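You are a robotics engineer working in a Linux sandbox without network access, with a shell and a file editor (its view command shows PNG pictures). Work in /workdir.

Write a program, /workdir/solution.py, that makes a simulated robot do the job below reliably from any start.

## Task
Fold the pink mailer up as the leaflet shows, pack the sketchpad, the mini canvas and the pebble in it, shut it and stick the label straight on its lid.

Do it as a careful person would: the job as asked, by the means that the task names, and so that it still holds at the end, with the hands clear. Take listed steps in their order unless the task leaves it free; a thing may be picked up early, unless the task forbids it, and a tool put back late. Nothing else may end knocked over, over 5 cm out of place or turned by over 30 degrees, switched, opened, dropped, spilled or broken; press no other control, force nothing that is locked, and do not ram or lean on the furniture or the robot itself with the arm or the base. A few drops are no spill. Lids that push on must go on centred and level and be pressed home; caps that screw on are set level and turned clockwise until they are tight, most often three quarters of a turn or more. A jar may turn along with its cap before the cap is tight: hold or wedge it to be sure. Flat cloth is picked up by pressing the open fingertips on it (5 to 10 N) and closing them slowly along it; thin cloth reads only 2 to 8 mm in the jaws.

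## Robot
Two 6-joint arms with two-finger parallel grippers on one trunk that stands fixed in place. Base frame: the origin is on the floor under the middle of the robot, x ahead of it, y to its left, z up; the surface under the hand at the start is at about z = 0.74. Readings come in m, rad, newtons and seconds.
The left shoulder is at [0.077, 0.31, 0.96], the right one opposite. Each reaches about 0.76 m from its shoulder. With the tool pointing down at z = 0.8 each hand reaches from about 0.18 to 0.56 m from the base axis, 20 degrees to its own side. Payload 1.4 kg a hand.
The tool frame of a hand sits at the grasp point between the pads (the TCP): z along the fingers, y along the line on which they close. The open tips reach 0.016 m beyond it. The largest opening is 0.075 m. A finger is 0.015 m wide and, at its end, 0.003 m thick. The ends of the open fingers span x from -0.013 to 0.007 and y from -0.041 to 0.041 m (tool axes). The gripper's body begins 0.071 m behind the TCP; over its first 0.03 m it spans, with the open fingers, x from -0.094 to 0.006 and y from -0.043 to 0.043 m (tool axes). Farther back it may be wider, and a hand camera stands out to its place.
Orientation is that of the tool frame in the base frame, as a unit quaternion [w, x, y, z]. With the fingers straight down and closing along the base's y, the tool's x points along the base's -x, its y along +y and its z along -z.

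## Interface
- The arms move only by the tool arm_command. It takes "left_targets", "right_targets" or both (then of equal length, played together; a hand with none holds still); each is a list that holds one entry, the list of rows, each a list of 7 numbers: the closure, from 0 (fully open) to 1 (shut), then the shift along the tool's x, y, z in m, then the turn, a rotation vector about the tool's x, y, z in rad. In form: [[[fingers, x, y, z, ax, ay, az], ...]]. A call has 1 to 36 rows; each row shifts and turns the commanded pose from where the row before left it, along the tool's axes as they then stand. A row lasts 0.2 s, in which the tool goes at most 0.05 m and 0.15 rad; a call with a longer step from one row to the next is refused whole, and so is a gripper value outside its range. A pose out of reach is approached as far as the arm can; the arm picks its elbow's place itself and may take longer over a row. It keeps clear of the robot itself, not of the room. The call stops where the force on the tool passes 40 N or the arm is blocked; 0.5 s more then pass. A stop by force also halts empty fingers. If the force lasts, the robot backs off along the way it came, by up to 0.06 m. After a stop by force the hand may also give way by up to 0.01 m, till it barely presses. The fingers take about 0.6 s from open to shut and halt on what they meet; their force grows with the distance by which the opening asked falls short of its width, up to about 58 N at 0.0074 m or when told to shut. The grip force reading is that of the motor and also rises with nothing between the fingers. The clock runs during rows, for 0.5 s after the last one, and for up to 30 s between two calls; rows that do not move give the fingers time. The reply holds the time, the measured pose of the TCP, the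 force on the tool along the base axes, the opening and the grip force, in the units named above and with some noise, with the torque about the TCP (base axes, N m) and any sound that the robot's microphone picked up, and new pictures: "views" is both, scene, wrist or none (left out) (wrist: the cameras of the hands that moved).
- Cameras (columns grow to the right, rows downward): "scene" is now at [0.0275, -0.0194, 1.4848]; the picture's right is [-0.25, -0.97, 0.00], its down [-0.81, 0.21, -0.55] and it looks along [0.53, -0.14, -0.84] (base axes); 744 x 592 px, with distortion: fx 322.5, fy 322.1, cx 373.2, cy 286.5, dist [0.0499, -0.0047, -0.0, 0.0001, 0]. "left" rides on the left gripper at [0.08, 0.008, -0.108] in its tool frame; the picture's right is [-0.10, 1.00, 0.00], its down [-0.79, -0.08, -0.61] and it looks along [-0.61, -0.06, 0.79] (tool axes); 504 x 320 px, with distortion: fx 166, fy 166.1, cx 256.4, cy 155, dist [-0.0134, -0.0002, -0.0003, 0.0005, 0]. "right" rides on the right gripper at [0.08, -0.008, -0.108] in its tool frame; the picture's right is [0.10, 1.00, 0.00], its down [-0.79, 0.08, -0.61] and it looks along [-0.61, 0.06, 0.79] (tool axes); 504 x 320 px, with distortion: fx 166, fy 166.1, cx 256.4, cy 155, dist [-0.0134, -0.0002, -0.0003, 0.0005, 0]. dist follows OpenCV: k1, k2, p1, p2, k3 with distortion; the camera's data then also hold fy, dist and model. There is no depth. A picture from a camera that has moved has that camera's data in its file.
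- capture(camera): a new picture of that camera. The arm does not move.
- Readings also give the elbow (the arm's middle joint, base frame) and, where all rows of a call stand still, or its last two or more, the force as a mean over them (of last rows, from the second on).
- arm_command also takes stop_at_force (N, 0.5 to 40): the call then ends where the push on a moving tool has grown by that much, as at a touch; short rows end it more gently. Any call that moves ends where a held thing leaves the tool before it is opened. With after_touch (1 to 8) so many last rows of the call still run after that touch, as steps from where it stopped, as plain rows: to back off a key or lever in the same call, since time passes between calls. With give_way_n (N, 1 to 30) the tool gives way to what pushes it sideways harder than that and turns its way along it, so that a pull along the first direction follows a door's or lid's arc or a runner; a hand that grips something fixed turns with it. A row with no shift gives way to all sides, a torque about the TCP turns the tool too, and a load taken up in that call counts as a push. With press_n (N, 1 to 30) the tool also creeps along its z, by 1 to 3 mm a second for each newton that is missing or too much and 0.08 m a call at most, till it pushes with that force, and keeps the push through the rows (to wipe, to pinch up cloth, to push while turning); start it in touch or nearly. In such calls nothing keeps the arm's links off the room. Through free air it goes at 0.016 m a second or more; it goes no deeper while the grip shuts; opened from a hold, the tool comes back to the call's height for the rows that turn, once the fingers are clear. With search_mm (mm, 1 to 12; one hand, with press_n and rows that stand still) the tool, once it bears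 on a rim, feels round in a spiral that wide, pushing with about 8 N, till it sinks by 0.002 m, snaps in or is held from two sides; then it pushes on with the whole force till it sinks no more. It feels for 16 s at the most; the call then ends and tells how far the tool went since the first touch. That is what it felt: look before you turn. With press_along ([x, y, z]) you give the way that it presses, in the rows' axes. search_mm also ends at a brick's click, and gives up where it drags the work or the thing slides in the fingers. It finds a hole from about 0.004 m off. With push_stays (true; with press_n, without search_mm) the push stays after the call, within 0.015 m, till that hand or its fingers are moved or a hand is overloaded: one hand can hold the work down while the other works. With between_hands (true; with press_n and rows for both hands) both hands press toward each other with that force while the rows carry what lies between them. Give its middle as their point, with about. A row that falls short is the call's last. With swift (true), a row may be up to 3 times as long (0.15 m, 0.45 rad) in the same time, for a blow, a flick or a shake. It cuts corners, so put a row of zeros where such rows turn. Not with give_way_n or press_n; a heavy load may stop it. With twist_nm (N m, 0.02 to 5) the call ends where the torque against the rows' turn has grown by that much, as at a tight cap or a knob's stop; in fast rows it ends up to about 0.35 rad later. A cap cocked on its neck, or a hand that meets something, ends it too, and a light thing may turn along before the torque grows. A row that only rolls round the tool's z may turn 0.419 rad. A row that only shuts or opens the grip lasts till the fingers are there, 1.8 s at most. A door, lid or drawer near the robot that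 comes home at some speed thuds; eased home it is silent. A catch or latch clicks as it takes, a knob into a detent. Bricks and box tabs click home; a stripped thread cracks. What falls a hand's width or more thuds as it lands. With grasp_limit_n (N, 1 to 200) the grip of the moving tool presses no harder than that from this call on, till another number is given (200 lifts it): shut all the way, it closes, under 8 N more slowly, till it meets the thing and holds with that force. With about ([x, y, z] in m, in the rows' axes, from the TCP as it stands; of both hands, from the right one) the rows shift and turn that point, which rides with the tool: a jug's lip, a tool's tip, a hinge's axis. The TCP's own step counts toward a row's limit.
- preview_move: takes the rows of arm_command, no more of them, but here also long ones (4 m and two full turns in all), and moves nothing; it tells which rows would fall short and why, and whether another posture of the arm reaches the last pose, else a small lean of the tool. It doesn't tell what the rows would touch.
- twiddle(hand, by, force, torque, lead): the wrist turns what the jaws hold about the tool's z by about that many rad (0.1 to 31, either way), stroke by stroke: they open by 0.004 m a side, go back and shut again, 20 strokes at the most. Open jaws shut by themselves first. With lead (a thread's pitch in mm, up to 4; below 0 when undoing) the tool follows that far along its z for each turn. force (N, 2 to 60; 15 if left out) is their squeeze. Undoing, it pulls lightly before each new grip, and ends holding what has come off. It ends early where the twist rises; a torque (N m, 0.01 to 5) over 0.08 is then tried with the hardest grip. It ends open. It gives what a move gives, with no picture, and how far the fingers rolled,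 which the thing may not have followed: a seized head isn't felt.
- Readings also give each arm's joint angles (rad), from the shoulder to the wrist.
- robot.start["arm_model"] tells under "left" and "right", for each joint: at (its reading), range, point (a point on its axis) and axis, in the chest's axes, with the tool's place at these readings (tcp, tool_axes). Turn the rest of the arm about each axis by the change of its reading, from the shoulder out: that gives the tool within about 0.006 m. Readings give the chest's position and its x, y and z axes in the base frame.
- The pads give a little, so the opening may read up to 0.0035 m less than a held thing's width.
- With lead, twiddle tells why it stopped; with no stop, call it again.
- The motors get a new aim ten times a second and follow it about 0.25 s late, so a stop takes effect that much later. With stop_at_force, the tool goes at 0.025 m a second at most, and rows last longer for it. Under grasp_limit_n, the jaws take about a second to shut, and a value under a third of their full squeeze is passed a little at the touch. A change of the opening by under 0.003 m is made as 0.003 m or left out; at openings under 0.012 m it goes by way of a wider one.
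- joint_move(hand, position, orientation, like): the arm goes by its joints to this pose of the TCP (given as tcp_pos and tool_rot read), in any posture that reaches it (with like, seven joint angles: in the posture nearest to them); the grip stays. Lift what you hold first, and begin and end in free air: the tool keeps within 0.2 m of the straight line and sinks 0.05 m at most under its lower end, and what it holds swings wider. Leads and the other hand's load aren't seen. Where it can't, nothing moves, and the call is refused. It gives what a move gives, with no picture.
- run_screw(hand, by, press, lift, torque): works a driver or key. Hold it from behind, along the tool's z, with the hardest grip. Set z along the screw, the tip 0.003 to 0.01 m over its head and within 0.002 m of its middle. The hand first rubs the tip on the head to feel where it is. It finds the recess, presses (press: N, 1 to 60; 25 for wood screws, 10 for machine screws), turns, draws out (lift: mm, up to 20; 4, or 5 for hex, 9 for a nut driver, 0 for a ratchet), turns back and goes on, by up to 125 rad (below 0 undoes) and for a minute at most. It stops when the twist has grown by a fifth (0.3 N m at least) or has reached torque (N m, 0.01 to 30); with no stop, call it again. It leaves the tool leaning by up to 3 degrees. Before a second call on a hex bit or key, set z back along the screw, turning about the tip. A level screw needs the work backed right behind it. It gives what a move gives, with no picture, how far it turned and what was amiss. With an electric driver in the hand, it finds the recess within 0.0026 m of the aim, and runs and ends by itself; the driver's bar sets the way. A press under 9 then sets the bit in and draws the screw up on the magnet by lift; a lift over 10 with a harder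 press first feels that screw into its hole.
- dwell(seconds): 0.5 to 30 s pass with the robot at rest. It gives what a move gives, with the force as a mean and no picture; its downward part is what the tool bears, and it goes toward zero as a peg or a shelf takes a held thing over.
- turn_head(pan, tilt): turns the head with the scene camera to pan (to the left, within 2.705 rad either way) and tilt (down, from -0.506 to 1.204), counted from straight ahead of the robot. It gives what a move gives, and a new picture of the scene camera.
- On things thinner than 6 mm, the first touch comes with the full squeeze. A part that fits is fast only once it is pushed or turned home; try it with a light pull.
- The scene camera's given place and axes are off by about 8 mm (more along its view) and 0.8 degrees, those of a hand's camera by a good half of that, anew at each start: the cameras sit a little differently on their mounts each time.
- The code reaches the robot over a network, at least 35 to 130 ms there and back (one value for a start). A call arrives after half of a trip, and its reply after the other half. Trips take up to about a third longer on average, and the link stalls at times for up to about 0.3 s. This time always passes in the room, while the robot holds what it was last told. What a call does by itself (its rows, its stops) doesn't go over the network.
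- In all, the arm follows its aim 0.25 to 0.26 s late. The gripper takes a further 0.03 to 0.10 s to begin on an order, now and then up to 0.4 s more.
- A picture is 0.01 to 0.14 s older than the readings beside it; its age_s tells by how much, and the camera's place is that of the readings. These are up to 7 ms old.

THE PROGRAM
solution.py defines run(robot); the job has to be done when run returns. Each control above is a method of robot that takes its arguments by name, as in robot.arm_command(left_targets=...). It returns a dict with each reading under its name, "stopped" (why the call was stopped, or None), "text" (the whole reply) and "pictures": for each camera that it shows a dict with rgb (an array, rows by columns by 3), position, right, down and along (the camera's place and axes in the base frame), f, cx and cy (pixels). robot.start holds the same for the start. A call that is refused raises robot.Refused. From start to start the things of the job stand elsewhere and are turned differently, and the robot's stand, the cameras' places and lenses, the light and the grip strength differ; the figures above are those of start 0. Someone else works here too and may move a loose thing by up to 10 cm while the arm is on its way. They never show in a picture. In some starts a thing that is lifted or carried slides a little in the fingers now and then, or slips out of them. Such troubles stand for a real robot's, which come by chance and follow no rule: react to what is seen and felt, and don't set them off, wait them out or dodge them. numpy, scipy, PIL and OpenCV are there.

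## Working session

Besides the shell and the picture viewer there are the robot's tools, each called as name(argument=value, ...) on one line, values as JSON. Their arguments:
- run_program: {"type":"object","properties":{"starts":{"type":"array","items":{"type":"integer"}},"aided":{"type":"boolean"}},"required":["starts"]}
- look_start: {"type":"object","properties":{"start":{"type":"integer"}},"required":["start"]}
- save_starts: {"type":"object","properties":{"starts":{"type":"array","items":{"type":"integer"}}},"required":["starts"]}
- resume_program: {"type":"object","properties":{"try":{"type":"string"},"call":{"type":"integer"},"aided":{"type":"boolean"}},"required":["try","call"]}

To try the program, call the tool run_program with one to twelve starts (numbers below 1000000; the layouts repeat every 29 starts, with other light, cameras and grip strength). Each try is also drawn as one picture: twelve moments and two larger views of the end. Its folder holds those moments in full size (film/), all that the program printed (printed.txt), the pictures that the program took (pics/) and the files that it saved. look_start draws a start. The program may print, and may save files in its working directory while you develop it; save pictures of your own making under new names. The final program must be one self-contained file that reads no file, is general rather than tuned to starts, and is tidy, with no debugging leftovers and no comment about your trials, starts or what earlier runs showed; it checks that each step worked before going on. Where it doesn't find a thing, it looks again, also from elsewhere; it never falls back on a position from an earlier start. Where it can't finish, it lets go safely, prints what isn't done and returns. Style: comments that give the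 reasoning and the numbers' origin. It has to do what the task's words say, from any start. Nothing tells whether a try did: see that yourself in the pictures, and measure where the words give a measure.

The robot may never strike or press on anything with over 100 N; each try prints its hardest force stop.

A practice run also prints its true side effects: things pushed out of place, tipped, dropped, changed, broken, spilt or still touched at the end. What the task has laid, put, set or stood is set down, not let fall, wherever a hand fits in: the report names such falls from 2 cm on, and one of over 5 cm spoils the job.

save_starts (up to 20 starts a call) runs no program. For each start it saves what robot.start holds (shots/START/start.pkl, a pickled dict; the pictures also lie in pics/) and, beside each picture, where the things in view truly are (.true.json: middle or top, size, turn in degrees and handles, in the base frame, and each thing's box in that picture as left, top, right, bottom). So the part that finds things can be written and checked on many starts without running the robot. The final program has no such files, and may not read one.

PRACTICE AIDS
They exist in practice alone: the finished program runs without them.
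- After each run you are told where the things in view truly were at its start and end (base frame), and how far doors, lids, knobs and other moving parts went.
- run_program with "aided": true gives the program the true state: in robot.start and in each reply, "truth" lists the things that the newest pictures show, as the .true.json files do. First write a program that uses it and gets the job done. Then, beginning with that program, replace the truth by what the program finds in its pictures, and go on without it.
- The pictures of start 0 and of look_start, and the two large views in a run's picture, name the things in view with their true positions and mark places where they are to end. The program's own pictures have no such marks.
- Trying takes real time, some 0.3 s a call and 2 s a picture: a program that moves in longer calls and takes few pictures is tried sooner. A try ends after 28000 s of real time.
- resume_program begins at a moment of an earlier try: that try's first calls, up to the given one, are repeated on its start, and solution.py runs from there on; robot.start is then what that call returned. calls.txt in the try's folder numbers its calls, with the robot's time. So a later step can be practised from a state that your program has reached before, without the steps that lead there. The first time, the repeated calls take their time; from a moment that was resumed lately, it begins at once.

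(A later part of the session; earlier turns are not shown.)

run_program(starts=[0,1,2,3,4,6,10,11,12,15,17,19], aided=true)

```text
start 0: the program ran to its end; ended at 803 s after 336 calls; force stops 0; side effects: none; picture: runs/079_start0/film.png
truly, at the start (base frame, m): pink mailer middle [0.41, -0.205, 0.741], turned -80.0 degrees; sketchpad middle [0.33, 0.119, 0.754], turned 3.0 degrees; pink mailer inside top [0.414, -0.205, 0.743], turned -80.0 degrees; mini canvas middle [0.408, 0.166, 0.754], turned -81.0 degrees; pebble middle [0.415, 0.087, 0.755], turned 95.0 degrees; label middle [0.542, 0.138, 0.821], turned -85.0 degrees; pink mailer left front ear middle [0.302, -0.106, 0.741], turned to -0.0 degrees (shut 90.0, open 0.0); pink mailer left outer wall middle [0.389, -0.082, 0.741], turned to -0.0 degrees (shut 90.0, open 0.0); pink mailer front wall middle [0.321, -0.221, 0.741], turned to 0.0 degrees (shut 90.0, open 0.0); pink mailer left wall top middle [0.383, -0.048, 0.741], turned to 0.0 degrees (shut 90.0, open 0.0); pink mailer left inner wall middle [0.377, -0.014, 0.741], turned to 0.0 degrees (shut 90.0, open 0.0); pink mailer left back ear middle [0.478, -0.076, 0.741], turned to 0.0 degrees (shut 90.0, open 0.0); pink mailer back wall middle [0.5, -0.19, 0.741], turned to -0.0 degrees (shut 90.0, open 0.0); pink mailer right front ear middle [0.342, -0.335, 0.741], turned to -0.0 degrees (shut 90.0, open 0.0); pink mailer right outer wall middle [0.432, -0.329, 0.741], turned to -0.0 degrees (shut 90.0, open 0.0); pink mailer left lid wing middle [0.57, -0.071, 0.741], turned to 0.0 degrees (shut 90.0, open 0.0)
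truly, at the end (base frame, m): pink mailer middle [0.387, -0.2, 0.783], turned -128.0 degrees; sketchpad middle [0.33, 0.119, 0.754], turned 3.0 degrees; pink mailer inside top [0.39, -0.203, 0.781], turned -128.0 degrees; mini canvas middle [0.408, 0.166, 0.754], turned -81.0 degrees; pebble middle [0.415, 0.087, 0.755], turned 95.0 degrees; label middle [0.542, 0.138, 0.821], turned -85.0 degrees; pink mailer right front ear middle [0.316, -0.266, 0.852], turned to 76.2 degrees (shut 90.0, open 0.0); pink mailer right outer wall middle [0.31, -0.299, 0.783], turned to 0.2 degrees (shut 90.0, open 0.0); pink mailer right wall top middle [0.288, -0.326, 0.783], turned to -0.1 degrees (shut 90.0, open 0.0); pink mailer right inner wall middle [0.274, -0.356, 0.791], turned to 19.2 degrees (shut 90.0, open 0.0); pink mailer front wall middle [0.356, -0.175, 0.855], turned to 49.8 degrees (shut 90.0, open 0.0); pink mailer right back ear middle [0.388, -0.317, 0.768], turned to 87.7 degrees (shut 90.0, open 0.0); pink mailer back wall middle [0.445, -0.246, 0.742], turned to 44.2 degrees (shut 90.0, open 0.0); pink mailer right lid wing middle [0.45, -0.385, 0.742], turned to -1.0 degrees (shut 90.0, open 0.0); pink mailer left front ear middle [0.436, -0.114, 0.852], turned to 73.2 degrees (shut 90.0, open 0.0); pink mailer lid middle [0.515, -0.301, 0.742], turned to -0.1 degrees (shut 90.0, open 0.0)
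truly, parts that move: pink mailer left front ear turns from 90 (shut) to 0 (open) degrees: -0 at the start, -0 to 168.4 on the way, 73.2 at the end; pink mailer left outer wall turns from 90 (shut) to 0 (open) degrees: -0 at the start, -0.1 to 90.5 on the way, 13.6 at the end; pink mailer front wall turns from 90 (shut) to 0 (open) degrees: 0 at the start, -0.8 to 92.3 on the way, 49.8 at the end; pink mailer left wall top turns from 90 (shut) to 0 (open) degrees: 0 at the start, -0.6 to 98.4 on the way, 27.2 at the end; pink mailer left inner wall turns from 90 (shut) to 0 (open) degrees: 0 at the start, 0 to 123.2 on the way, 71.2 at the end; pink mailer left back ear turns from 90 (shut) to 0 (open) degrees: 0 at the start, 0 to 168.7 on the way, 85.7 at the end; pink mailer back wall turns from 90 (shut) to 0 (open) degrees: -0 at the start, -0.4 to 92.3 on the way, 44.2 at the end; pink mailer right front ear turns from 90 (shut) to 0 (open) degrees: -0 at the start, -0 to 167.1 on the way, 76.2 at the end

start 1: the program ran to its end; ended at 704 s after 300 calls; force stops 0; side effects: none; picture: runs/079_start1/film.png
truly, at the start (base frame, m): pink mailer middle [0.449, -0.227, 0.741], turned -37.0 degrees; sketchpad middle [0.311, 0.128, 0.754], turned 9.0 degrees; pink mailer inside top [0.451, -0.224, 0.743], turned -37.0 degrees; mini canvas middle [0.384, 0.182, 0.754], turned -75.0 degrees; pebble middle [0.399, 0.104, 0.755], turned 101.0 degrees; label middle [0.52, 0.167, 0.821], turned -79.0 degrees; pink mailer left wall top middle [0.32, -0.132, 0.741], turned to 0.0 degrees (shut 90.0, open 0.0); pink mailer left inner wall middle [0.293, -0.112, 0.741], turned to 0.0 degrees (shut 90.0, open 0.0); pink mailer left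 outer wall middle [0.348, -0.153, 0.741], turned to -0.0 degrees (shut 90.0, open 0.0); pink mailer left front ear middle [0.302, -0.23, 0.741], turned to -0.0 degrees (shut 90.0, open 0.0); pink mailer left back ear middle [0.409, -0.087, 0.741], turned to 0.0 degrees (shut 90.0, open 0.0); pink mailer front wall middle [0.395, -0.3, 0.741], turned to 0.0 degrees (shut 90.0, open 0.0); pink mailer back wall middle [0.503, -0.155, 0.741], turned to -0.0 degrees (shut 90.0, open 0.0); pink mailer left lid wing middle [0.472, -0.02, 0.741], turned to 0.0 degrees (shut 90.0, open 0.0); pink mailer lid middle [0.556, -0.084, 0.741], turned to -0.0 degrees (shut 90.0, open 0.0); pink mailer right outer wall middle [0.549, -0.302, 0.741], turned to -0.0 degrees (shut 90.0, open 0.0)
truly, at the end (base frame, m): pink mailer middle [0.425, -0.132, 0.741], turned -152.0 degrees; sketchpad middle [0.462, -0.129, 0.751], turned 27.0 degrees; pink mailer inside top [0.427, -0.135, 0.743], turned -152.0 degrees; mini canvas middle [0.41, -0.176, 0.751], turned -63.0 degrees; pebble middle [0.399, 0.104, 0.755], turned 101.0 degrees; label middle [0.52, 0.167, 0.821], turned -79.0 degrees; pink mailer left wall top middle [0.505, -0.09, 0.805], turned to 79.9 degrees (shut 90.0, open 0.0); pink mailer left inner wall middle [0.501, -0.092, 0.775], turned to 99.3 degrees (shut 90.0, open 0.0); pink mailer left outer wall middle [0.508, -0.089, 0.773], turned to 89.6 degrees (shut 90.0, open 0.0); pink mailer left lid wing middle [0.547, -0.138, 0.863], turned to -1.4 degrees (shut 90.0, open 0.0); pink mailer front wall middle [0.398, -0.079, 0.773], turned to 89.8 degrees (shut 90.0, open 0.0); pink mailer lid middle [0.453, -0.186, 0.862], turned to -1.1 degrees (shut 90.0, open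 0.0); pink mailer back wall middle [0.452, -0.184, 0.773], turned to 89.4 degrees (shut 90.0, open 0.0); pink mailer tuck flap middle [0.454, -0.189, 0.947], turned to 0.0 degrees (shut 90.0, open 0.0); pink mailer right wall top middle [0.345, -0.174, 0.805], turned to 86.1 degrees (shut 90.0, open 0.0); pink mailer right inner wall middle [0.348, -0.172, 0.774], turned to 93.3 degrees (shut 90.0, open 0.0)
truly, parts that move: pink mailer left wall top turns from 90 (shut) to 0 (open) degrees: 0 at the start, -0.4 to 94.2 on the way, 79.9 at the end; pink mailer left inner wall turns from 90 (shut) to 0 (open) degrees: 0 at the start, 0 to 110.4 on the way, 99.3 at the end; pink mailer left outer wall turns from 90 (shut) to 0 (open) degrees: -0 at the start, -0.2 to 90.1 on the way, 89.6 at the end; pink mailer left front ear turns from 90 (shut) to 0 (open) degrees: -0 at the start, -0 to 167 on the way, 89.5 at the end; pink mailer left back ear turns from 90 (shut) to 0 (open) degrees: 0 at the start, 0 to 163.1 on the way, 89.5 at the end; pink mailer front wall turns from 90 (shut) to 0 (open) degrees: 0 at the start, -0.4 to 92.3 on the way, 89.8 at the end; pink mailer back wall turns from 90 (shut) to 0 (open) degrees: -0 at the start, -0.4 to 91 on the way, 89.4 at the end; pink mailer left lid wing turns from 90 (shut) to 0 (open) degrees: 0 at the start, -1.4 to 0.3 on the way, -1.4 at the end

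start 2: the program ran to its end; ended at 910 s after 382 calls; force stops 0; side effects: none; picture: runs/079_start2/film.png
truly, at the start (base frame, m): pink mailer middle [0.407, -0.359, 0.741], turned -116.0 degrees; sketchpad middle [0.293, 0.146, 0.754], turned -19.0 degrees; pink mailer inside top [0.41, -0.361, 0.743], turned -116.0 degrees; mini canvas middle [0.383, 0.161, 0.754], turned -103.0 degrees; pebble middle [0.36, 0.085, 0.755], turned 73.0 degrees; label middle [0.497, 0.085, 0.821], turned -107.0 degrees; pink mailer left front ear middle [0.377, -0.216, 0.741], turned to -0.0 degrees (shut 90.0, open 0.0); pink mailer front wall middle [0.325, -0.32, 0.741], turned to 0.0 degrees (shut 90.0, open 0.0); pink mailer left outer wall middle [0.461, -0.247, 0.741], turned to -0.0 degrees (shut 90.0, open 0.0); pink mailer left wall top middle [0.476, -0.215, 0.741], turned to 0.0 degrees (shut 90.0, open 0.0); pink mailer left inner wall middle [0.491, -0.184, 0.741], turned to 0.0 degrees (shut 90.0, open 0.0); pink mailer right front ear middle [0.276, -0.425, 0.741], turned to -0.0 degrees (shut 90.0, open 0.0); pink mailer left back ear middle [0.537, -0.293, 0.741], turned to 0.0 degrees (shut 90.0, open 0.0); pink mailer right outer wall middle [0.352, -0.472, 0.741], turned to -0.0 degrees (shut 90.0, open 0.0); pink mailer back wall middle [0.488, -0.399, 0.741], turned to -0.0 degrees (shut 90.0, open 0.0); small grey board middle [0.429, 0.106, 0.743], turned -107.0 degrees
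truly, at the end (base frame, m): label middle [0.373, -0.109, 0.804], turned -110.0 degrees; pink mailer right wall top middle [0.361, -0.178, 0.805], turned to 86.1 degrees (shut 90.0, open 0.0); folded white t-shirt middle [0.387, -0.77, 0.771], turned -89.0 degrees; pink mailer right outer wall middle [0.36, -0.181, 0.773], turned to 89.6 degrees (shut 90.0, open 0.0); folded teal t-shirt middle [0.397, -0.766, 0.75], turned -91.0 degrees; pink mailer right inner wall middle [0.362, -0.174, 0.774], turned to 93.3 degrees (shut 90.0, open 0.0)
truly, parts that move: pink mailer left front ear turns from 90 (shut) to 0 (open) degrees: -0 at the start, -0 to 166.5 on the way, 89.5 at the end; pink mailer front wall turns from 90 (shut) to 0 (open) degrees: 0 at the start, 0 to 92.3 on the way, 89.4 at the end; pink mailer left outer wall turns from 90 (shut) to 0 (open) degrees: -0 at the start, -0.1 to 90.1 on the way, 89.6 at the end; pink mailer left wall top turns from 90 (shut) to 0 (open) degrees: 0 at the start, -0.6 to 109.1 on the way, 88.9 at the end; pink mailer left inner wall turns from 90 (shut) to 0 (open) degrees: 0 at the start, 0 to 110.5 on the way, 90.4 at the end; pink mailer right front ear turns from 90 (shut) to 0 (open) degrees: -0 at the start, -0 to 168.3 on the way, 89.5 at the end; pink mailer left back ear turns from 90 (shut) to 0 (open) degrees: 0 at the start, 0 to 169.5 on the way, 89.5 at the end; pink mailer right outer wall turns from 90 (shut) to 0 (open) degrees: -0 at the start, -0.1 to 90.3 on the way, 89.6 at the end

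start 3: the program ran to its end; ended at 741 s after 311 calls; force stops 0; side effects: none; picture: runs/079_start3/film.png
truly, at the start (base frame, m): pink mailer middle [0.343, -0.19, 0.741], turned -92.0 degrees; sketchpad middle [0.576, 0.102, 0.754], turned 171.0 degrees; pink mailer inside top [0.347, -0.19, 0.743], turned -92.0 degrees; mini canvas middle [0.49, 0.072, 0.754], turned 87.0 degrees; pebble middle [0.5, 0.152, 0.755], turned -97.0 degrees; label middle [0.365, 0.128, 0.821], turned 83.0 degrees; pink mailer front wall middle [0.253, -0.186, 0.741], turned to 0.0 degrees (shut 90.0, open 0.0); pink mailer back wall middle [0.433, -0.193, 0.741], turned to -0.0 degrees (shut 90.0, open 0.0); pink mailer right outer wall middle [0.338, -0.315, 0.741], turned to -0.0 degrees (shut 90.0, open 0.0); pink mailer right front ear middle [0.249, -0.303, 0.741], turned to -0.0 degrees (shut 90.0, open 0.0); pink mailer left outer wall middle [0.347, -0.065, 0.741], turned to -0.0 degrees (shut 90.0, open 0.0); pink mailer right back ear middle [0.428, -0.309, 0.741], turned to 0.0 degrees (shut 90.0, open 0.0); pink mailer right wall top middle [0.337, -0.35, 0.741], turned to 0.0 degrees (shut 90.0, open 0.0); pink mailer left front ear middle [0.258, -0.07, 0.741], turned to -0.0 degrees (shut 90.0, open 0.0); pink mailer left back ear middle [0.436, -0.077, 0.741], turned to 0.0 degrees (shut 90.0, open 0.0); pink mailer left wall top middle [0.349, -0.03, 0.741], turned to 0.0 degrees (shut 90.0, open 0.0)
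truly, at the end (base frame, m): pink mailer middle [0.423, -0.323, 0.776], turned -86.0 degrees; sketchpad middle [0.576, 0.102, 0.754], turned 171.0 degrees; pink mailer inside top [0.427, -0.323, 0.775], turned -86.0 degrees; mini canvas middle [0.49, 0.072, 0.754], turned 87.0 degrees; pebble middle [0.5, 0.152, 0.755], turned -97.0 degrees; label middle [0.365, 0.128, 0.821], turned 83.0 degrees; pink mailer front wall middle [0.371, -0.327, 0.841], turned to 47.6 degrees (shut 90.0, open 0.0); pink mailer right front ear middle [0.403, -0.42, 0.843], turned to 78.7 degrees (shut 90.0, open 0.0); pink mailer left front ear middle [0.391, -0.234, 0.843], turned to 87.0 degrees (shut 90.0, open 0.0); pink mailer left inner wall middle [0.443, -0.179, 0.818], turned to 70.6 degrees (shut 90.0, open 0.0); pink mailer right outer wall middle [0.432, -0.448, 0.776], turned to 0.2 degrees (shut 90.0, open 0.0); pink mailer right back ear middle [0.507, -0.408, 0.769], turned to 87.9 degrees (shut 90.0, open 0.0); pink mailer left outer wall middle [0.42, -0.2, 0.784], turned to 18.8 degrees (shut 90.0, open 0.0); pink mailer left back ear middle [0.494, -0.226, 0.768], turned to 86.5 degrees (shut 90.0, open 0.0); pink mailer back wall middle [0.502, -0.318, 0.742], turned to 36.1 degrees (shut 90.0, open 0.0); pink mailer right wall top middle [0.434, -0.482, 0.777], turned to -0.3 degrees (shut 90.0, open 0.0)
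truly, parts that move: pink mailer front wall turns from 90 (shut) to 0 (open) degrees: 0 at the start, -2.7 to 92.3 on the way, 47.6 at the end; pink mailer back wall turns from 90 (shut) to 0 (open) degrees: -0 at the start, -0.2 to 92.3 on the way, 36.1 at the end; pink mailer right outer wall turns from 90 (shut) to 0 (open) degrees: -0 at the start, -0.2 to 1.1 on the way, 0.2 at the end; pink mailer right front ear turns from 90 (shut) to 0 (open) degrees: -0 at the start, -0 to 167.4 on the way, 78.7 at the end; pink mailer left outer wall turns from 90 (shut) to 0 (open) degrees: -0 at the start, -0.3 to 91.1 on the way, 18.8 at the end; pink mailer right back ear turns from 90 (shut) to 0 (open) degrees: 0 at the start, 0 to 168.4 on the way, 87.9 at the end; pink mailer right wall top turns from 90 (shut) to 0 (open) degrees: 0 at the start, -0.6 to 1 on the way, -0.3 at the end; pink mailer left front ear turns from 90 (shut) to 0 (open) degrees: -0 at the start, -0 to 167.3 on the way, 87 at the end

start 4: the program ran to its end; ended at 927 s after 405 calls; force stops 1, the hardest at 40 N; side effects: none; picture: runs/079_start4/film.png
truly, at the start (base frame, m): pink mailer middle [0.463, -0.244, 0.741], turned -112.0 degrees; sketchpad middle [0.675, 0.225, 0.754], turned -151.0 degrees; pink mailer inside top [0.466, -0.245, 0.743], turned -112.0 degrees; mini canvas middle [0.626, 0.148, 0.754], turned 125.0 degrees; pebble middle [0.584, 0.216, 0.755], turned -59.0 degrees; label middle [0.494, 0.114, 0.821], turned 121.0 degrees; pink mailer front wall middle [0.379, -0.21, 0.741], turned to 0.0 degrees (shut 90.0, open 0.0); pink mailer left front ear middle [0.424, -0.103, 0.741], turned to -0.0 degrees (shut 90.0, open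 0.0); pink mailer right front ear middle [0.336, -0.318, 0.741], turned to -0.0 degrees (shut 90.0, open 0.0); label feeder middle [0.459, 0.093, 0.783], turned 121.0 degrees; pink mailer left outer wall middle [0.51, -0.128, 0.741], turned to -0.0 degrees (shut 90.0, open 0.0); pink mailer left wall top middle [0.523, -0.096, 0.741], turned to 0.0 degrees (shut 90.0, open 0.0); pink mailer left inner wall middle [0.536, -0.064, 0.741], turned to 0.0 degrees (shut 90.0, open 0.0); pink mailer right outer wall middle [0.415, -0.36, 0.741], turned to -0.0 degrees (shut 90.0, open 0.0); pink mailer right wall top middle [0.402, -0.392, 0.741], turned to 0.0 degrees (shut 90.0, open 0.0); pink mailer back wall middle [0.546, -0.278, 0.741], turned to -0.0 degrees (shut 90.0, open 0.0)
truly, at the end (base frame, m): pink mailer middle [0.423, -0.113, 0.741], turned -132.0 degrees; sketchpad middle [0.661, 0.222, 0.754], turned -134.0 degrees; pink mailer inside top [0.426, -0.116, 0.743], turned -132.0 degrees; mini canvas middle [0.627, 0.148, 0.754], turned 125.0 degrees; pebble middle [0.578, 0.214, 0.755], turned -57.0 degrees; label middle [0.495, 0.114, 0.821], turned 121.0 degrees; pink mailer right lid wing middle [0.398, -0.233, 0.863], turned to 0.2 degrees (shut 90.0, open 0.0); pink mailer tuck flap middle [0.471, -0.157, 0.947], turned to -1.1 degrees (shut 90.0, open 0.0); pink mailer lid middle [0.469, -0.154, 0.862], turned to -1.1 degrees (shut 90.0, open 0.0); pink mailer right wall top middle [0.363, -0.18, 0.805], turned to 85.3 degrees (shut 90.0, open 0.0); pink mailer right outer wall middle [0.36, -0.183, 0.773], turned to 89.6 degrees (shut 90.0, open 0.0); pink mailer back wall middle [0.467, -0.153, 0.773], turned to 89.3 degrees (shut 90.0, open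 0.0); pink mailer front wall middle [0.379, -0.073, 0.773], turned to 89.5 degrees (shut 90.0, open 0.0); pink mailer left lid wing middle [0.539, -0.076, 0.863], turned to 0.2 degrees (shut 90.0, open 0.0); pink mailer left wall top middle [0.484, -0.046, 0.805], turned to 80.5 degrees (shut 90.0, open 0.0); pink mailer left inner wall middle [0.481, -0.049, 0.775], turned to 98.8 degrees (shut 90.0, open 0.0)
truly, parts that move: pink mailer front wall turns from 90 (shut) to 0 (open) degrees: 0 at the start, -0.8 to 92.3 on the way, 89.5 at the end; pink mailer left front ear turns from 90 (shut) to 0 (open) degrees: -0 at the start, -0 to 165.9 on the way, 89.5 at the end; pink mailer right front ear turns from 90 (shut) to 0 (open) degrees: -0 at the start, -0 to 164.9 on the way, 89.5 at the end; pink mailer left outer wall turns from 90 (shut) to 0 (open) degrees: -0 at the start, -0.2 to 90.2 on the way, 89.6 at the end; pink mailer left wall top turns from 90 (shut) to 0 (open) degrees: 0 at the start, -0.5 to 102.2 on the way, 80.5 at the end; pink mailer left inner wall turns from 90 (shut) to 0 (open) degrees: 0 at the start, 0 to 111.5 on the way, 98.8 at the end; pink mailer right outer wall turns from 90 (shut) to 0 (open) degrees: -0 at the start, -0.1 to 90.4 on the way, 89.6 at the end; pink mailer right wall top turns from 90 (shut) to 0 (open) degrees: 0 at the start, -0.3 to 98.1 on the way, 85.3 at the end

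start 6: the program ran to its end; ended at 887 s after 365 calls; force stops 0; side effects: none; picture: runs/079_start6/film.png
truly, at the start (base frame, m): pink mailer middle [0.437, -0.241, 0.741], turned -72.0 degrees; sketchpad middle [0.674, 0.28, 0.754], turned -147.0 degrees; pink mailer inside top [0.441, -0.24, 0.743], turned -72.0 degrees; mini canvas middle [0.629, 0.2, 0.754], turned 129.0 degrees; pebble middle [0.583, 0.266, 0.755], turned -55.0 degrees; label middle [0.499, 0.158, 0.821], turned 125.0 degrees; pink mailer left front ear middle [0.317, -0.158, 0.741], turned to -0.0 degrees (shut 90.0, open 0.0); pink mailer left wall top middle [0.388, -0.089, 0.741], turned to 0.0 degrees (shut 90.0, open 0.0); pink mailer left inner wall middle [0.378, -0.057, 0.741], turned to 0.0 degrees (shut 90.0, open 0.0); pink mailer left outer wall middle [0.399, -0.122, 0.741], turned to -0.0 degrees (shut 90.0, open 0.0); pink mailer front wall middle [0.351, -0.269, 0.741], turned to 0.0 degrees (shut 90.0, open 0.0); pink mailer left back ear middle [0.486, -0.104, 0.741], turned to 0.0 degrees (shut 90.0, open 0.0); pink mailer back wall middle [0.523, -0.214, 0.741], turned to -0.0 degrees (shut 90.0, open 0.0); label feeder middle [0.466, 0.135, 0.783], turned 125.0 degrees; pink mailer left lid wing middle [0.576, -0.086, 0.741], turned to 0.0 degrees (shut 90.0, open 0.0); pink mailer right front ear middle [0.388, -0.379, 0.741], turned to -0.0 degrees (shut 90.0, open 0.0)
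truly, at the end (base frame, m): pink mailer middle [0.395, -0.142, 0.742], turned -118.0 degrees; sketchpad middle [0.674, 0.28, 0.754], turned -147.0 degrees; pink mailer inside top [0.398, -0.144, 0.743], turned -118.0 degrees; mini canvas middle [0.629, 0.2, 0.754], turned 129.0 degrees; pebble middle [0.583, 0.266, 0.755], turned -55.0 degrees; label middle [0.499, 0.158, 0.821], turned 125.0 degrees; pink mailer right back ear middle [0.407, -0.252, 0.781], turned to 87.9 degrees (shut 90.0, open 0.0); pink mailer right lid wing middle [0.473, -0.304, 0.827], turned to -1.2 degrees (shut 90.0, open 0.0); pink mailer right front ear middle [0.301, -0.196, 0.781], turned to 86.4 degrees (shut 90.0, open 0.0); pink mailer right inner wall middle [0.304, -0.312, 0.752], turned to 20.4 degrees (shut 90.0, open 0.0); pink mailer right outer wall middle [0.336, -0.253, 0.742], turned to 0.0 degrees (shut 90.0, open 0.0); pink mailer right wall top middle [0.319, -0.283, 0.742], turned to -0.2 degrees (shut 90.0, open 0.0); pink mailer lid middle [0.522, -0.211, 0.827], turned to 0.1 degrees (shut 90.0, open 0.0); pink mailer back wall middle [0.467, -0.181, 0.764], turned to 44.9 degrees (shut 90.0, open 0.0); pink mailer tuck flap middle [0.576, -0.239, 0.886], turned to -0.9 degrees (shut 90.0, open 0.0); pink mailer front wall middle [0.325, -0.105, 0.766], turned to 50.6 degrees (shut 90.0, open 0.0)
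truly, parts that move: pink mailer left front ear turns from 90 (shut) to 0 (open) degrees: -0 at the start, -0 to 167.3 on the way, 88.3 at the end; pink mailer left wall top turns from 90 (shut) to 0 (open) degrees: 0 at the start, -0.6 to 107.5 on the way, 47.9 at the end; pink mailer left inner wall turns from 90 (shut) to 0 (open) degrees: 0 at the start, 0 to 125.4 on the way, 62.8 at the end; pink mailer left outer wall turns from 90 (shut) to 0 (open) degrees: -0 at the start, -0.1 to 90.5 on the way, 29.3 at the end; pink mailer front wall turns from 90 (shut) to 0 (open) degrees: 0 at the start, -0.2 to 92.3 on the way, 50.6 at the end; pink mailer left back ear turns from 90 (shut) to 0 (open) degrees: 0 at the start, 0 to 168.5 on the way, 86.3 at the end; pink mailer back wall turns from 90 (shut) to 0 (open) degrees: -0 at the start, -0.3 to 92.3 on the way, 44.9 at the end; pink mailer left lid wing turns from 90 (shut) to 0 (open) degrees: 0 at the start, 0 to 0.4 on the way, 0.3 at the end

start 10: the program ran to its end; ended at 899 s after 345 calls; force stops 0; side effects: none; picture: runs/079_start10/film.png
truly, at the start (base frame, m): pink mailer middle [0.373, -0.215, 0.741], turned -151.0 degrees; sketchpad middle [0.59, 0.32, 0.754], turned -100.0 degrees; pink mailer inside top [0.375, -0.218, 0.743], turned -151.0 degrees; mini canvas middle [0.619, 0.233, 0.754], turned 176.0 degrees; pebble middle [0.539, 0.244, 0.755], turned -8.0 degrees; label middle [0.562, 0.109, 0.821], turned 172.0 degrees; pink mailer front wall middle [0.329, -0.136, 0.741], turned to 0.0 degrees (shut 90.0, open 0.0); pink mailer right front ear middle [0.228, -0.193, 0.741], turned to -0.0 degrees (shut 90.0, open 0.0); pink mailer left front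 ear middle [0.431, -0.081, 0.741], turned to -0.0 degrees (shut 90.0, open 0.0); pink mailer right outer wall middle [0.264, -0.276, 0.741], turned to -0.0 degrees (shut 90.0, open 0.0); pink mailer right wall top middle [0.233, -0.292, 0.741], turned to -0.0 degrees (shut 90.0, open 0.0); pink mailer left outer wall middle [0.482, -0.154, 0.741], turned to -0.0 degrees (shut 90.0, open 0.0); pink mailer right inner wall middle [0.203, -0.309, 0.741], turned to -0.0 degrees (shut 90.0, open 0.0); pink mailer left wall top middle [0.513, -0.137, 0.741], turned to 0.0 degrees (shut 90.0, open 0.0); pink mailer back wall middle [0.417, -0.294, 0.741], turned to -0.0 degrees (shut 90.0, open 0.0); pink mailer left inner wall middle [0.543, -0.121, 0.741], turned to 0.0 degrees (shut 90.0, open 0.0)
truly, at the end (base frame, m): pink mailer middle [0.387, -0.209, 0.741], turned -124.0 degrees; sketchpad middle [0.59, 0.32, 0.754], turned -100.0 degrees; pink mailer inside top [0.391, -0.212, 0.743], turned -124.0 degrees; mini canvas middle [0.619, 0.233, 0.754], turned 176.0 degrees; pebble middle [0.539, 0.244, 0.755], turned -8.0 degrees; label middle [0.562, 0.109, 0.821], turned 172.0 degrees; pink mailer right lid wing middle [0.447, -0.376, 0.83], turned to -1.4 degrees (shut 90.0, open 0.0); pink mailer right back ear middle [0.387, -0.318, 0.782], turned to 88.5 degrees (shut 90.0, open 0.0); pink mailer right front ear middle [0.29, -0.255, 0.781], turned to 84.5 degrees (shut 90.0, open 0.0); pink mailer right inner wall middle [0.281, -0.369, 0.753], turned to 20.2 degrees (shut 90.0, open 0.0); pink mailer right outer wall middle [0.318, -0.313, 0.742], turned to 0.4 degrees (shut 90.0, open 0.0); pink mailer right wall top middle [0.299, -0.342, 0.742], turned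 to -0.3 degrees (shut 90.0, open 0.0); pink mailer lid middle [0.505, -0.288, 0.83], turned to -1.4 degrees (shut 90.0, open 0.0); pink mailer tuck flap middle [0.554, -0.321, 0.891], turned to -0.9 degrees (shut 90.0, open 0.0); pink mailer back wall middle [0.454, -0.254, 0.765], turned to 47.6 degrees (shut 90.0, open 0.0); pink mailer front wall middle [0.323, -0.166, 0.767], turned to 53.5 degrees (shut 90.0, open 0.0)
truly, parts that move: pink mailer front wall turns from 90 (shut) to 0 (open) degrees: 0 at the start, -0.2 to 92.3 on the way, 53.5 at the end; pink mailer right front ear turns from 90 (shut) to 0 (open) degrees: -0 at the start, -0 to 163.9 on the way, 84.5 at the end; pink mailer left front ear turns from 90 (shut) to 0 (open) degrees: -0 at the start, -0 to 167.4 on the way, 89.7 at the end; pink mailer right outer wall turns from 90 (shut) to 0 (open) degrees: -0 at the start, -0.1 to 1 on the way, 0.4 at the end; pink mailer right wall top turns from 90 (shut) to 0 (open) degrees: -0 at the start, -0.5 to 1.3 on the way, -0.3 at the end; pink mailer left outer wall turns from 90 (shut) to 0 (open) degrees: -0 at the start, -0.2 to 92.3 on the way, 52 at the end; pink mailer right inner wall turns from 90 (shut) to 0 (open) degrees: -0 at the start, -0 to 49 on the way, 20.2 at the end; pink mailer left wall top turns from 90 (shut) to 0 (open) degrees: 0 at the start, -0.4 to 108.1 on the way, 52.7 at the end

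start 11: the program ran to its end; ended at 871 s after 367 calls; force stops 0; side effects: none; picture: runs/079_start11/film.png
truly, at the start (base frame, m): pink mailer middle [0.417, -0.184, 0.741], turned -61.0 degrees; sketchpad middle [0.384, 0.134, 0.754], turned -7.0 degrees; pink mailer inside top [0.421, -0.182, 0.743], turned -61.0 degrees; mini canvas middle [0.469, 0.167, 0.754], turned -91.0 degrees; pebble middle [0.463, 0.087, 0.755], turned 85.0 degrees; label middle [0.596, 0.116, 0.821], turned -95.0 degrees; pink mailer front wall middle [0.338, -0.227, 0.741], turned to 0.0 degrees (shut 90.0, open 0.0); pink mailer left front ear middle [0.283, -0.125, 0.741], turned to -0.0 degrees (shut 90.0, open 0.0); pink mailer left outer wall middle [0.357, -0.074, 0.741], turned to -0.0 degrees (shut 90.0, open 0.0); pink mailer left wall top middle [0.34, -0.044, 0.741], turned to 0.0 degrees (shut 90.0, open 0.0); pink mailer back wall middle [0.497, -0.14, 0.741], turned to -0.0 degrees (shut 90.0, open 0.0); pink mailer right front ear middle [0.395, -0.329, 0.741], turned to -0.0 degrees (shut 90.0, open 0.0); pink mailer left back ear middle [0.439, -0.039, 0.741], turned to 0.0 degrees (shut 90.0, open 0.0); pink mailer left inner wall middle [0.324, -0.014, 0.741], turned to 0.0 degrees (shut 90.0, open 0.0); pink mailer right outer wall middle [0.478, -0.293, 0.741], turned to -0.0 degrees (shut 90.0, open 0.0); pink mailer right wall top middle [0.494, -0.324, 0.741], turned to 0.0 degrees (shut 90.0, open 0.0)
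truly, at the end (base frame, m): pink mailer middle [0.421, -0.174, 0.741], turned -109.0 degrees; sketchpad middle [0.384, 0.134, 0.754], turned -7.0 degrees; pink mailer inside top [0.425, -0.176, 0.743], turned -109.0 degrees; mini canvas middle [0.469, 0.167, 0.754], turned -91.0 degrees; pebble middle [0.463, 0.087, 0.755], turned 85.0 degrees; label middle [0.596, 0.116, 0.821], turned -95.0 degrees; pink mailer right front ear middle [0.337, -0.244, 0.781], turned to 81.2 degrees (shut 90.0, open 0.0); pink mailer right back ear middle [0.449, -0.28, 0.781], turned to 89.2 degrees (shut 90.0, open 0.0); pink mailer right lid wing middle [0.523, -0.322, 0.827], turned to -1.4 degrees (shut 90.0, open 0.0); pink mailer right inner wall middle [0.357, -0.356, 0.752], turned to 19.3 degrees (shut 90.0, open 0.0); pink mailer right outer wall middle [0.38, -0.292, 0.742], turned to 0.0 degrees (shut 90.0, open 0.0); pink mailer right wall top middle [0.368, -0.325, 0.742], turned to -0.2 degrees (shut 90.0, open 0.0); pink mailer lid middle [0.557, -0.222, 0.827], turned to 0.1 degrees (shut 90.0, open 0.0); pink mailer front wall middle [0.348, -0.149, 0.767], turned to 53.5 degrees (shut 90.0, open 0.0); pink mailer back wall middle [0.498, -0.201, 0.764], turned to 45.1 degrees (shut 90.0, open 0.0); pink mailer tuck flap middle [0.614, -0.242, 0.887], turned to -1.0 degrees (shut 90.0, open 0.0)
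truly, parts that move: pink mailer front wall turns from 90 (shut) to 0 (open) degrees: 0 at the start, -0.8 to 92.3 on the way, 53.5 at the end; pink mailer left front ear turns from 90 (shut) to 0 (open) degrees: -0 at the start, -0 to 167 on the way, 73.3 at the end; pink mailer left outer wall turns from 90 (shut) to 0 (open) degrees: -0 at the start, -0.1 to 90.5 on the way, 12.2 at the end; pink mailer left wall top turns from 90 (shut) to 0 (open) degrees: 0 at the start, -0.5 to 106.5 on the way, 16.8 at the end; pink mailer back wall turns from 90 (shut) to 0 (open) degrees: -0 at the start, -0.3 to 92.3 on the way, 45.1 at the end; pink mailer right front ear turns from 90 (shut) to 0 (open) degrees: -0 at the start, -0 to 167.2 on the way, 81.2 at the end; pink mailer left back ear turns from 90 (shut) to 0 (open) degrees: 0 at the start, 0 to 166.8 on the way, 83.7 at the end; pink mailer left inner wall turns from 90 (shut) to 0 (open) degrees: 0 at the start, 0 to 125.2 on the way, 69.8 at the end

start 12: the program ran to its end; ended at 783 s after 320 calls; force stops 0; side effects: none; picture: runs/079_start12/film.png
truly, at the start (base frame, m): pink mailer middle [0.338, -0.216, 0.741], turned -108.0 degrees; sketchpad middle [0.298, 0.159, 0.754], turned 5.0 degrees; pink mailer inside top [0.342, -0.218, 0.743], turned -108.0 degrees; mini canvas middle [0.375, 0.208, 0.754], turned -79.0 degrees; pebble middle [0.384, 0.129, 0.755], turned 97.0 degrees; label middle [0.509, 0.184, 0.821], turned -83.0 degrees; pink mailer left front ear middle [0.29, -0.078, 0.741], turned to -0.0 degrees (shut 90.0, open 0.0); pink mailer left outer wall middle [0.377, -0.098, 0.741], turned to -0.0 degrees (shut 90.0, open 0.0); pink mailer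 front wall middle [0.252, -0.188, 0.741], turned to 0.0 degrees (shut 90.0, open 0.0); pink mailer left wall top middle [0.388, -0.064, 0.741], turned to 0.0 degrees (shut 90.0, open 0.0); pink mailer left inner wall middle [0.399, -0.032, 0.741], turned to 0.0 degrees (shut 90.0, open 0.0); pink mailer left back ear middle [0.459, -0.134, 0.741], turned to 0.0 degrees (shut 90.0, open 0.0); pink mailer back wall middle [0.424, -0.245, 0.741], turned to -0.0 degrees (shut 90.0, open 0.0); small grey board middle [0.439, 0.176, 0.743], turned -83.0 degrees; pink mailer right front ear middle [0.217, -0.299, 0.741], turned to -0.0 degrees (shut 90.0, open 0.0); pink mailer right outer wall middle [0.299, -0.335, 0.741], turned to -0.0 degrees (shut 90.0, open 0.0)
truly, at the end (base frame, m): pink mailer middle [0.468, -0.363, 0.766], turned -87.0 degrees; sketchpad middle [0.298, 0.159, 0.754], turned 5.0 degrees; pink mailer inside top [0.472, -0.363, 0.765], turned -87.0 degrees; mini canvas middle [0.375, 0.208, 0.754], turned -79.0 degrees; pebble middle [0.384, 0.129, 0.755], turned 97.0 degrees; label middle [0.509, 0.184, 0.821], turned -83.0 degrees; pink mailer right front ear middle [0.439, -0.459, 0.825], turned to 79.3 degrees (shut 90.0, open 0.0); pink mailer front wall middle [0.408, -0.366, 0.82], turned to 53.8 degrees (shut 90.0, open 0.0); pink mailer right outer wall middle [0.475, -0.488, 0.766], turned to 0.5 degrees (shut 90.0, open 0.0); pink mailer right wall top middle [0.478, -0.523, 0.767], turned to 0.5 degrees (shut 90.0, open 0.0); pink mailer right inner wall middle [0.484, -0.554, 0.778], turned to 21.5 degrees (shut 90.0, open 0.0); pink mailer left front ear middle [0.429, -0.274, 0.824], turned to 87.3 degrees (shut 90.0, open 0.0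); pink mailer right back ear middle [0.548, -0.45, 0.776], turned to 86.6 degrees (shut 90.0, open 0.0); folded white t-shirt middle [0.39, -0.68, 0.771], turned -99.0 degrees; folded teal t-shirt middle [0.397, -0.667, 0.75], turned -92.0 degrees; pink mailer back wall middle [0.552, -0.358, 0.751], turned to 40.9 degrees (shut 90.0, open 0.0)
truly, parts that move: pink mailer left front ear turns from 90 (shut) to 0 (open) degrees: -0 at the start, -0 to 167.7 on the way, 87.3 at the end; pink mailer left outer wall turns from 90 (shut) to 0 (open) degrees: -0 at the start, -0.1 to 90.5 on the way, 20.5 at the end; pink mailer front wall turns from 90 (shut) to 0 (open) degrees: 0 at the start, 0 to 92.3 on the way, 53.8 at the end; pink mailer left wall top turns from 90 (shut) to 0 (open) degrees: 0 at the start, -0.7 to 84.9 on the way, 43.1 at the end; pink mailer left inner wall turns from 90 (shut) to 0 (open) degrees: 0 at the start, 0 to 125.7 on the way, 70.9 at the end; pink mailer left back ear turns from 90 (shut) to 0 (open) degrees: 0 at the start, 0 to 167.2 on the way, 88.2 at the end; pink mailer back wall turns from 90 (shut) to 0 (open) degrees: -0 at the start, -0.3 to 90.1 on the way, 40.9 at the end; pink mailer right front ear turns from 90 (shut) to 0 (open) degrees: -0 at the start, -0 to 164.8 on the way, 79.3 at the end

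start 15: the program ran to its end; ended at 905 s after 376 calls; force stops 0; side effects: none; picture: runs/079_start15/film.png
truly, at the start (base frame, m): pink mailer middle [0.407, -0.386, 0.741], turned -49.0 degrees; sketchpad middle [0.383, -0.055, 0.754], turned 70.0 degrees; pink mailer inside top [0.41, -0.383, 0.743], turned -49.0 degrees; mini canvas middle [0.37, 0.035, 0.754], turned -14.0 degrees; pebble middle [0.446, 0.011, 0.755], turned 162.0 degrees; label middle [0.449, 0.147, 0.821], turned -18.0 degrees; pink mailer left wall top middle [0.301, -0.266, 0.741], turned to 0.0 degrees (shut 90.0, open 0.0); pink mailer left inner wall middle [0.278, -0.24, 0.741], turned to 0.0 degrees (shut 90.0, open 0.0); pink mailer left outer wall middle [0.324, -0.292, 0.741], turned to -0.0 degrees (shut 90.0, open 0.0); pink mailer left front ear middle [0.263, -0.358, 0.741], turned to -0.0 degrees (shut 90.0, open 0.0); pink mailer left back ear middle [0.397, -0.24, 0.741], turned to 0.0 degrees (shut 90.0, open 0.0); pink mailer front wall middle [0.339, -0.446, 0.741], turned to 0.0 degrees (shut 90.0, open 0.0); pink mailer back wall middle [0.475, -0.326, 0.741], turned to -0.0 degrees (shut 90.0, open 0.0); label feeder middle [0.461, 0.186, 0.783], turned -18.0 degrees; pink mailer left lid wing middle [0.472, -0.188, 0.741], turned to 0.0 degrees (shut 90.0, open 0.0); pink mailer lid middle [0.541, -0.267, 0.741], turned to -0.0 degrees (shut 90.0, open 0.0)
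truly, at the end (base frame, m): pink mailer middle [0.387, -0.236, 0.741], turned -122.0 degrees; sketchpad middle [0.383, -0.055, 0.754], turned 70.0 degrees; pink mailer inside top [0.391, -0.238, 0.743], turned -122.0 degrees; mini canvas middle [0.37, 0.035, 0.754], turned -14.0 degrees; pebble middle [0.446, 0.011, 0.755], turned 163.0 degrees; label middle [0.449, 0.147, 0.821], turned -18.0 degrees; pink mailer right lid wing middle [0.45, -0.4, 0.831], turned to -1.4 degrees (shut 90.0, open 0.0); pink mailer right back ear middle [0.389, -0.344, 0.782], turned to 88.5 degrees (shut 90.0, open 0.0); pink mailer right front ear middle [0.289, -0.284, 0.781], turned to 83.2 degrees (shut 90.0, open 0.0); pink mailer right outer wall middle [0.32, -0.341, 0.742], turned to 0.2 degrees (shut 90.0, open 0.0); pink mailer right inner wall middle [0.284, -0.399, 0.75], turned to 15.4 degrees (shut 90.0, open 0.0); pink mailer right wall top middle [0.302, -0.371, 0.742], turned to -0.3 degrees (shut 90.0, open 0.0); pink mailer lid middle [0.505, -0.31, 0.831], turned to -1.3 degrees (shut 90.0, open 0.0); pink mailer tuck flap middle [0.555, -0.342, 0.893], turned to -0.8 degrees (shut 90.0, open 0.0); pink mailer back wall middle [0.455, -0.278, 0.765], turned to 48.4 degrees (shut 90.0, open 0.0); pink mailer front wall middle [0.321, -0.194, 0.766], turned to 52.4 degrees (shut 90.0, open 0.0)
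truly, parts that move: pink mailer left wall top turns from 90 (shut) to 0 (open) degrees: 0 at the start, -0.6 to 98.5 on the way, 51 at the end; pink mailer left inner wall turns from 90 (shut) to 0 (open) degrees: 0 at the start, 0 to 124.8 on the way, 69.4 at the end; pink mailer left outer wall turns from 90 (shut) to 0 (open) degrees: -0 at the start, -0.1 to 90.5 on the way, 34.6 at the end; pink mailer left front ear turns from 90 (shut) to 0 (open) degrees: -0 at the start, -0 to 166.4 on the way, 88.3 at the end; pink mailer left back ear turns from 90 (shut) to 0 (open) degrees: 0 at the start, 0 to 166.9 on the way, 88.6 at the end; pink mailer front wall turns from 90 (shut) to 0 (open) degrees: 0 at the start, 0 to 91.4 on the way, 52.4 at the end; pink mailer back wall turns from 90 (shut) to 0 (open) degrees: -0 at the start, -0.2 to 92.3 on the way, 48.4 at the end; pink mailer left lid wing turns from 90 (shut) to 0 (open) degrees: 0 at the start, 0 to 0.3 on the way, 0.2 at the end

start 17: the program ran to its end; ended at 710 s after 315 calls; force stops 0; side effects: none; picture: runs/079_start17/film.png
truly, at the start (base frame, m): pink mailer middle [0.339, -0.27, 0.741], turned -105.0 degrees; sketchpad middle [0.344, 0.05, 0.754], turned 9.0 degrees; pink mailer inside top [0.343, -0.271, 0.743], turned -105.0 degrees; mini canvas middle [0.417, 0.105, 0.754], turned -75.0 degrees; pebble middle [0.432, 0.027, 0.755], turned 101.0 degrees; label middle [0.553, 0.091, 0.821], turned -79.0 degrees; pink mailer front wall middle [0.251, -0.247, 0.741], turned to -0.0 degrees (shut 90.0, open 0.0); pink mailer left front ear middle [0.282, -0.135, 0.741], turned to -0.0 degrees (shut 90.0, open 0.0); pink mailer left outer wall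 middle [0.37, -0.149, 0.741], turned to -0.0 degrees (shut 90.0, open 0.0); pink mailer back wall middle [0.426, -0.292, 0.741], turned to -0.0 degrees (shut 90.0, open 0.0); pink mailer right front ear middle [0.223, -0.36, 0.741], turned to -0.0 degrees (shut 90.0, open 0.0); pink mailer right outer wall middle [0.307, -0.391, 0.741], turned to -0.0 degrees (shut 90.0, open 0.0); pink mailer left wall top middle [0.379, -0.115, 0.741], turned to 0.0 degrees (shut 90.0, open 0.0); pink mailer left back ear middle [0.454, -0.18, 0.741], turned to 0.0 degrees (shut 90.0, open 0.0); pink mailer right wall top middle [0.298, -0.424, 0.741], turned to 0.0 degrees (shut 90.0, open 0.0); pink mailer right back ear middle [0.396, -0.405, 0.741], turned to 0.0 degrees (shut 90.0, open 0.0)
truly, at the end (base frame, m): pink mailer middle [0.367, -0.14, 0.741], turned -151.0 degrees; sketchpad middle [0.401, -0.132, 0.751], turned 29.0 degrees; pink mailer inside top [0.369, -0.143, 0.743], turned -151.0 degrees; mini canvas middle [0.354, -0.184, 0.751], turned -62.0 degrees; pebble middle [0.432, 0.027, 0.755], turned 101.0 degrees; label middle [0.553, 0.091, 0.821], turned -79.0 degrees; pink mailer left wall top middle [0.446, -0.096, 0.805], turned to 83.9 degrees (shut 90.0, open 0.0); pink mailer left front ear middle [0.43, -0.067, 0.772], turned to 89.5 degrees (shut 90.0, open 0.0); pink mailer left outer wall middle [0.449, -0.094, 0.773], turned to 89.6 degrees (shut 90.0, open 0.0); pink mailer left inner wall middle [0.443, -0.098, 0.774], turned to 95.4 degrees (shut 90.0, open 0.0); pink mailer front wall middle [0.338, -0.088, 0.773], turned to 89.4 degrees (shut 90.0, open 0.0); pink mailer left lid wing middle [0.489, -0.142, 0.863], turned to -1.2 degrees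 (shut 90.0, open 0.0); small grey board middle [0.484, 0.077, 0.743], turned -79.0 degrees; pink mailer lid middle [0.397, -0.193, 0.862], turned to -0.4 degrees (shut 90.0, open 0.0); pink mailer back wall middle [0.397, -0.192, 0.773], turned to 89.3 degrees (shut 90.0, open 0.0); pink mailer tuck flap middle [0.398, -0.195, 0.947], turned to -1.1 degrees (shut 90.0, open 0.0)
truly, parts that move: pink mailer front wall turns from 90 (shut) to 0 (open) degrees: -0 at the start, -1.6 to 92.2 on the way, 89.4 at the end; pink mailer left front ear turns from 90 (shut) to 0 (open) degrees: -0 at the start, -0 to 167.1 on the way, 89.5 at the end; pink mailer left outer wall turns from 90 (shut) to 0 (open) degrees: -0 at the start, -0.3 to 90.3 on the way, 89.6 at the end; pink mailer back wall turns from 90 (shut) to 0 (open) degrees: -0 at the start, -0.4 to 91.5 on the way, 89.3 at the end; pink mailer right front ear turns from 90 (shut) to 0 (open) degrees: -0 at the start, -0 to 167.2 on the way, 89.5 at the end; pink mailer right outer wall turns from 90 (shut) to 0 (open) degrees: -0 at the start, -0.1 to 89.9 on the way, 89.6 at the end; pink mailer left wall top turns from 90 (shut) to 0 (open) degrees: 0 at the start, -0.5 to 107.9 on the way, 83.9 at the end; pink mailer left back ear turns from 90 (shut) to 0 (open) degrees: 0 at the start, 0 to 167.5 on the way, 89.5 at the end

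start 19: the program ran to its end; ended at 819 s after 354 calls; force stops 0; side effects: mailer flap is still touched; picture: runs/079_start19/film.png
truly, at the start (base frame, m): pink mailer middle [0.381, -0.336, 0.741], turned -59.0 degrees; sketchpad middle [0.338, 0.027, 0.754], turned 12.0 degrees; pink mailer inside top [0.384, -0.334, 0.743], turned -59.0 degrees; mini canvas middle [0.408, 0.086, 0.754], turned -72.0 degrees; pebble middle [0.427, 0.008, 0.755], turned 104.0 degrees; label middle [0.545, 0.078, 0.821], turned -76.0 degrees; pink mailer left outer wall middle [0.317, -0.229, 0.741], turned to -0.0 degrees (shut 90.0, open 0.0); pink mailer left wall top middle [0.299, -0.199, 0.741], turned to 0.0 degrees (shut 90.0, open 0.0); pink mailer left front ear middle [0.245, -0.282, 0.741], turned to -0.0 degrees (shut 90.0, open 0.0); pink mailer left inner wall middle [0.281, -0.169, 0.741], turned to 0.0 degrees (shut 90.0, open 0.0); pink mailer left back ear middle [0.398, -0.19, 0.741], turned to 0.0 degrees (shut 90.0, open 0.0); pink mailer front wall middle [0.303, -0.382, 0.741], turned to 0.0 degrees (shut 90.0, open 0.0); pink mailer back wall middle [0.459, -0.289, 0.741], turned to -0.0 degrees (shut 90.0, open 0.0); pink mailer left lid wing middle [0.481, -0.153, 0.741], turned to 0.0 degrees (shut 90.0, open 0.0); pink mailer right front ear middle [0.364, -0.481, 0.741], turned to -0.0 degrees (shut 90.0, open 0.0); pink mailer lid middle [0.535, -0.244, 0.741], turned to -0.0 degrees (shut 90.0, open 0.0)
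truly, at the end (base frame, m): pink mailer middle [0.382, -0.148, 0.741], turned -161.0 degrees; sketchpad middle [0.431, -0.134, 0.751], turned 24.0 degrees; pink mailer inside top [0.383, -0.152, 0.743], turned -161.0 degrees; mini canvas middle [0.362, -0.189, 0.751], turned -71.0 degrees; pebble middle [0.427, 0.008, 0.755], turned 104.0 degrees; label middle [0.545, 0.078, 0.821], turned -76.0 degrees; pink mailer right lid wing middle [0.301, -0.238, 0.863], turned to 0.2 degrees (shut 90.0, open 0.0); pink mailer tuck flap middle [0.401, -0.202, 0.947], turned to -0.3 degrees (shut 90.0, open 0.0); pink mailer lid middle [0.401, -0.203, 0.862], turned to 1.4 degrees (shut 90.0, open 0.0); pink mailer right wall top middle [0.297, -0.177, 0.805], turned to 89.0 degrees (shut 90.0, open 0.0); pink mailer back wall middle [0.401, -0.204, 0.773], turned to 89.6 degrees (shut 90.0, open 0.0); pink mailer right inner wall middle [0.3, -0.176, 0.774], turned to 90.4 degrees (shut 90.0, open 0.0); pink mailer right outer wall middle [0.294, -0.179, 0.773], turned to 89.6 degrees (shut 90.0, open 0.0); pink mailer left lid wing middle [0.501, -0.169, 0.863], turned to -0.4 degrees (shut 90.0, open 0.0); pink mailer left wall top middle [0.467, -0.119, 0.805], turned to 80.2 degrees (shut 90.0, open 0.0); pink mailer front wall middle [0.363, -0.092, 0.773], turned to 89.5 degrees (shut 90.0, open 0.0)
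truly, parts that move: pink mailer left outer wall turns from 90 (shut) to 0 (open) degrees: -0 at the start, -0.3 to 90.4 on the way, 89.7 at the end; pink mailer left wall top turns from 90 (shut) to 0 (open) degrees: 0 at the start, -0.6 to 106.1 on the way, 80.2 at the end; pink mailer left front ear turns from 90 (shut) to 0 (open) degrees: -0 at the start, -0 to 164 on the way, 89.5 at the end; pink mailer left inner wall turns from 90 (shut) to 0 (open) degrees: 0 at the start, 0 to 119.7 on the way, 99.9 at the end; pink mailer left back ear turns from 90 (shut) to 0 (open) degrees: 0 at the start, 0 to 168.3 on the way, 89.5 at the end; pink mailer front wall turns from 90 (shut) to 0 (open) degrees: 0 at the start, 0 to 91 on the way, 89.5 at the end; pink mailer back wall turns from 90 (shut) to 0 (open) degrees: -0 at the start, -0.3 to 92.3 on the way, 89.6 at the end; pink mailer left lid wing turns from 90 (shut) to 0 (open) degrees: 0 at the start, -0.5 to 0.3 on the way, -0.4 at the end
```

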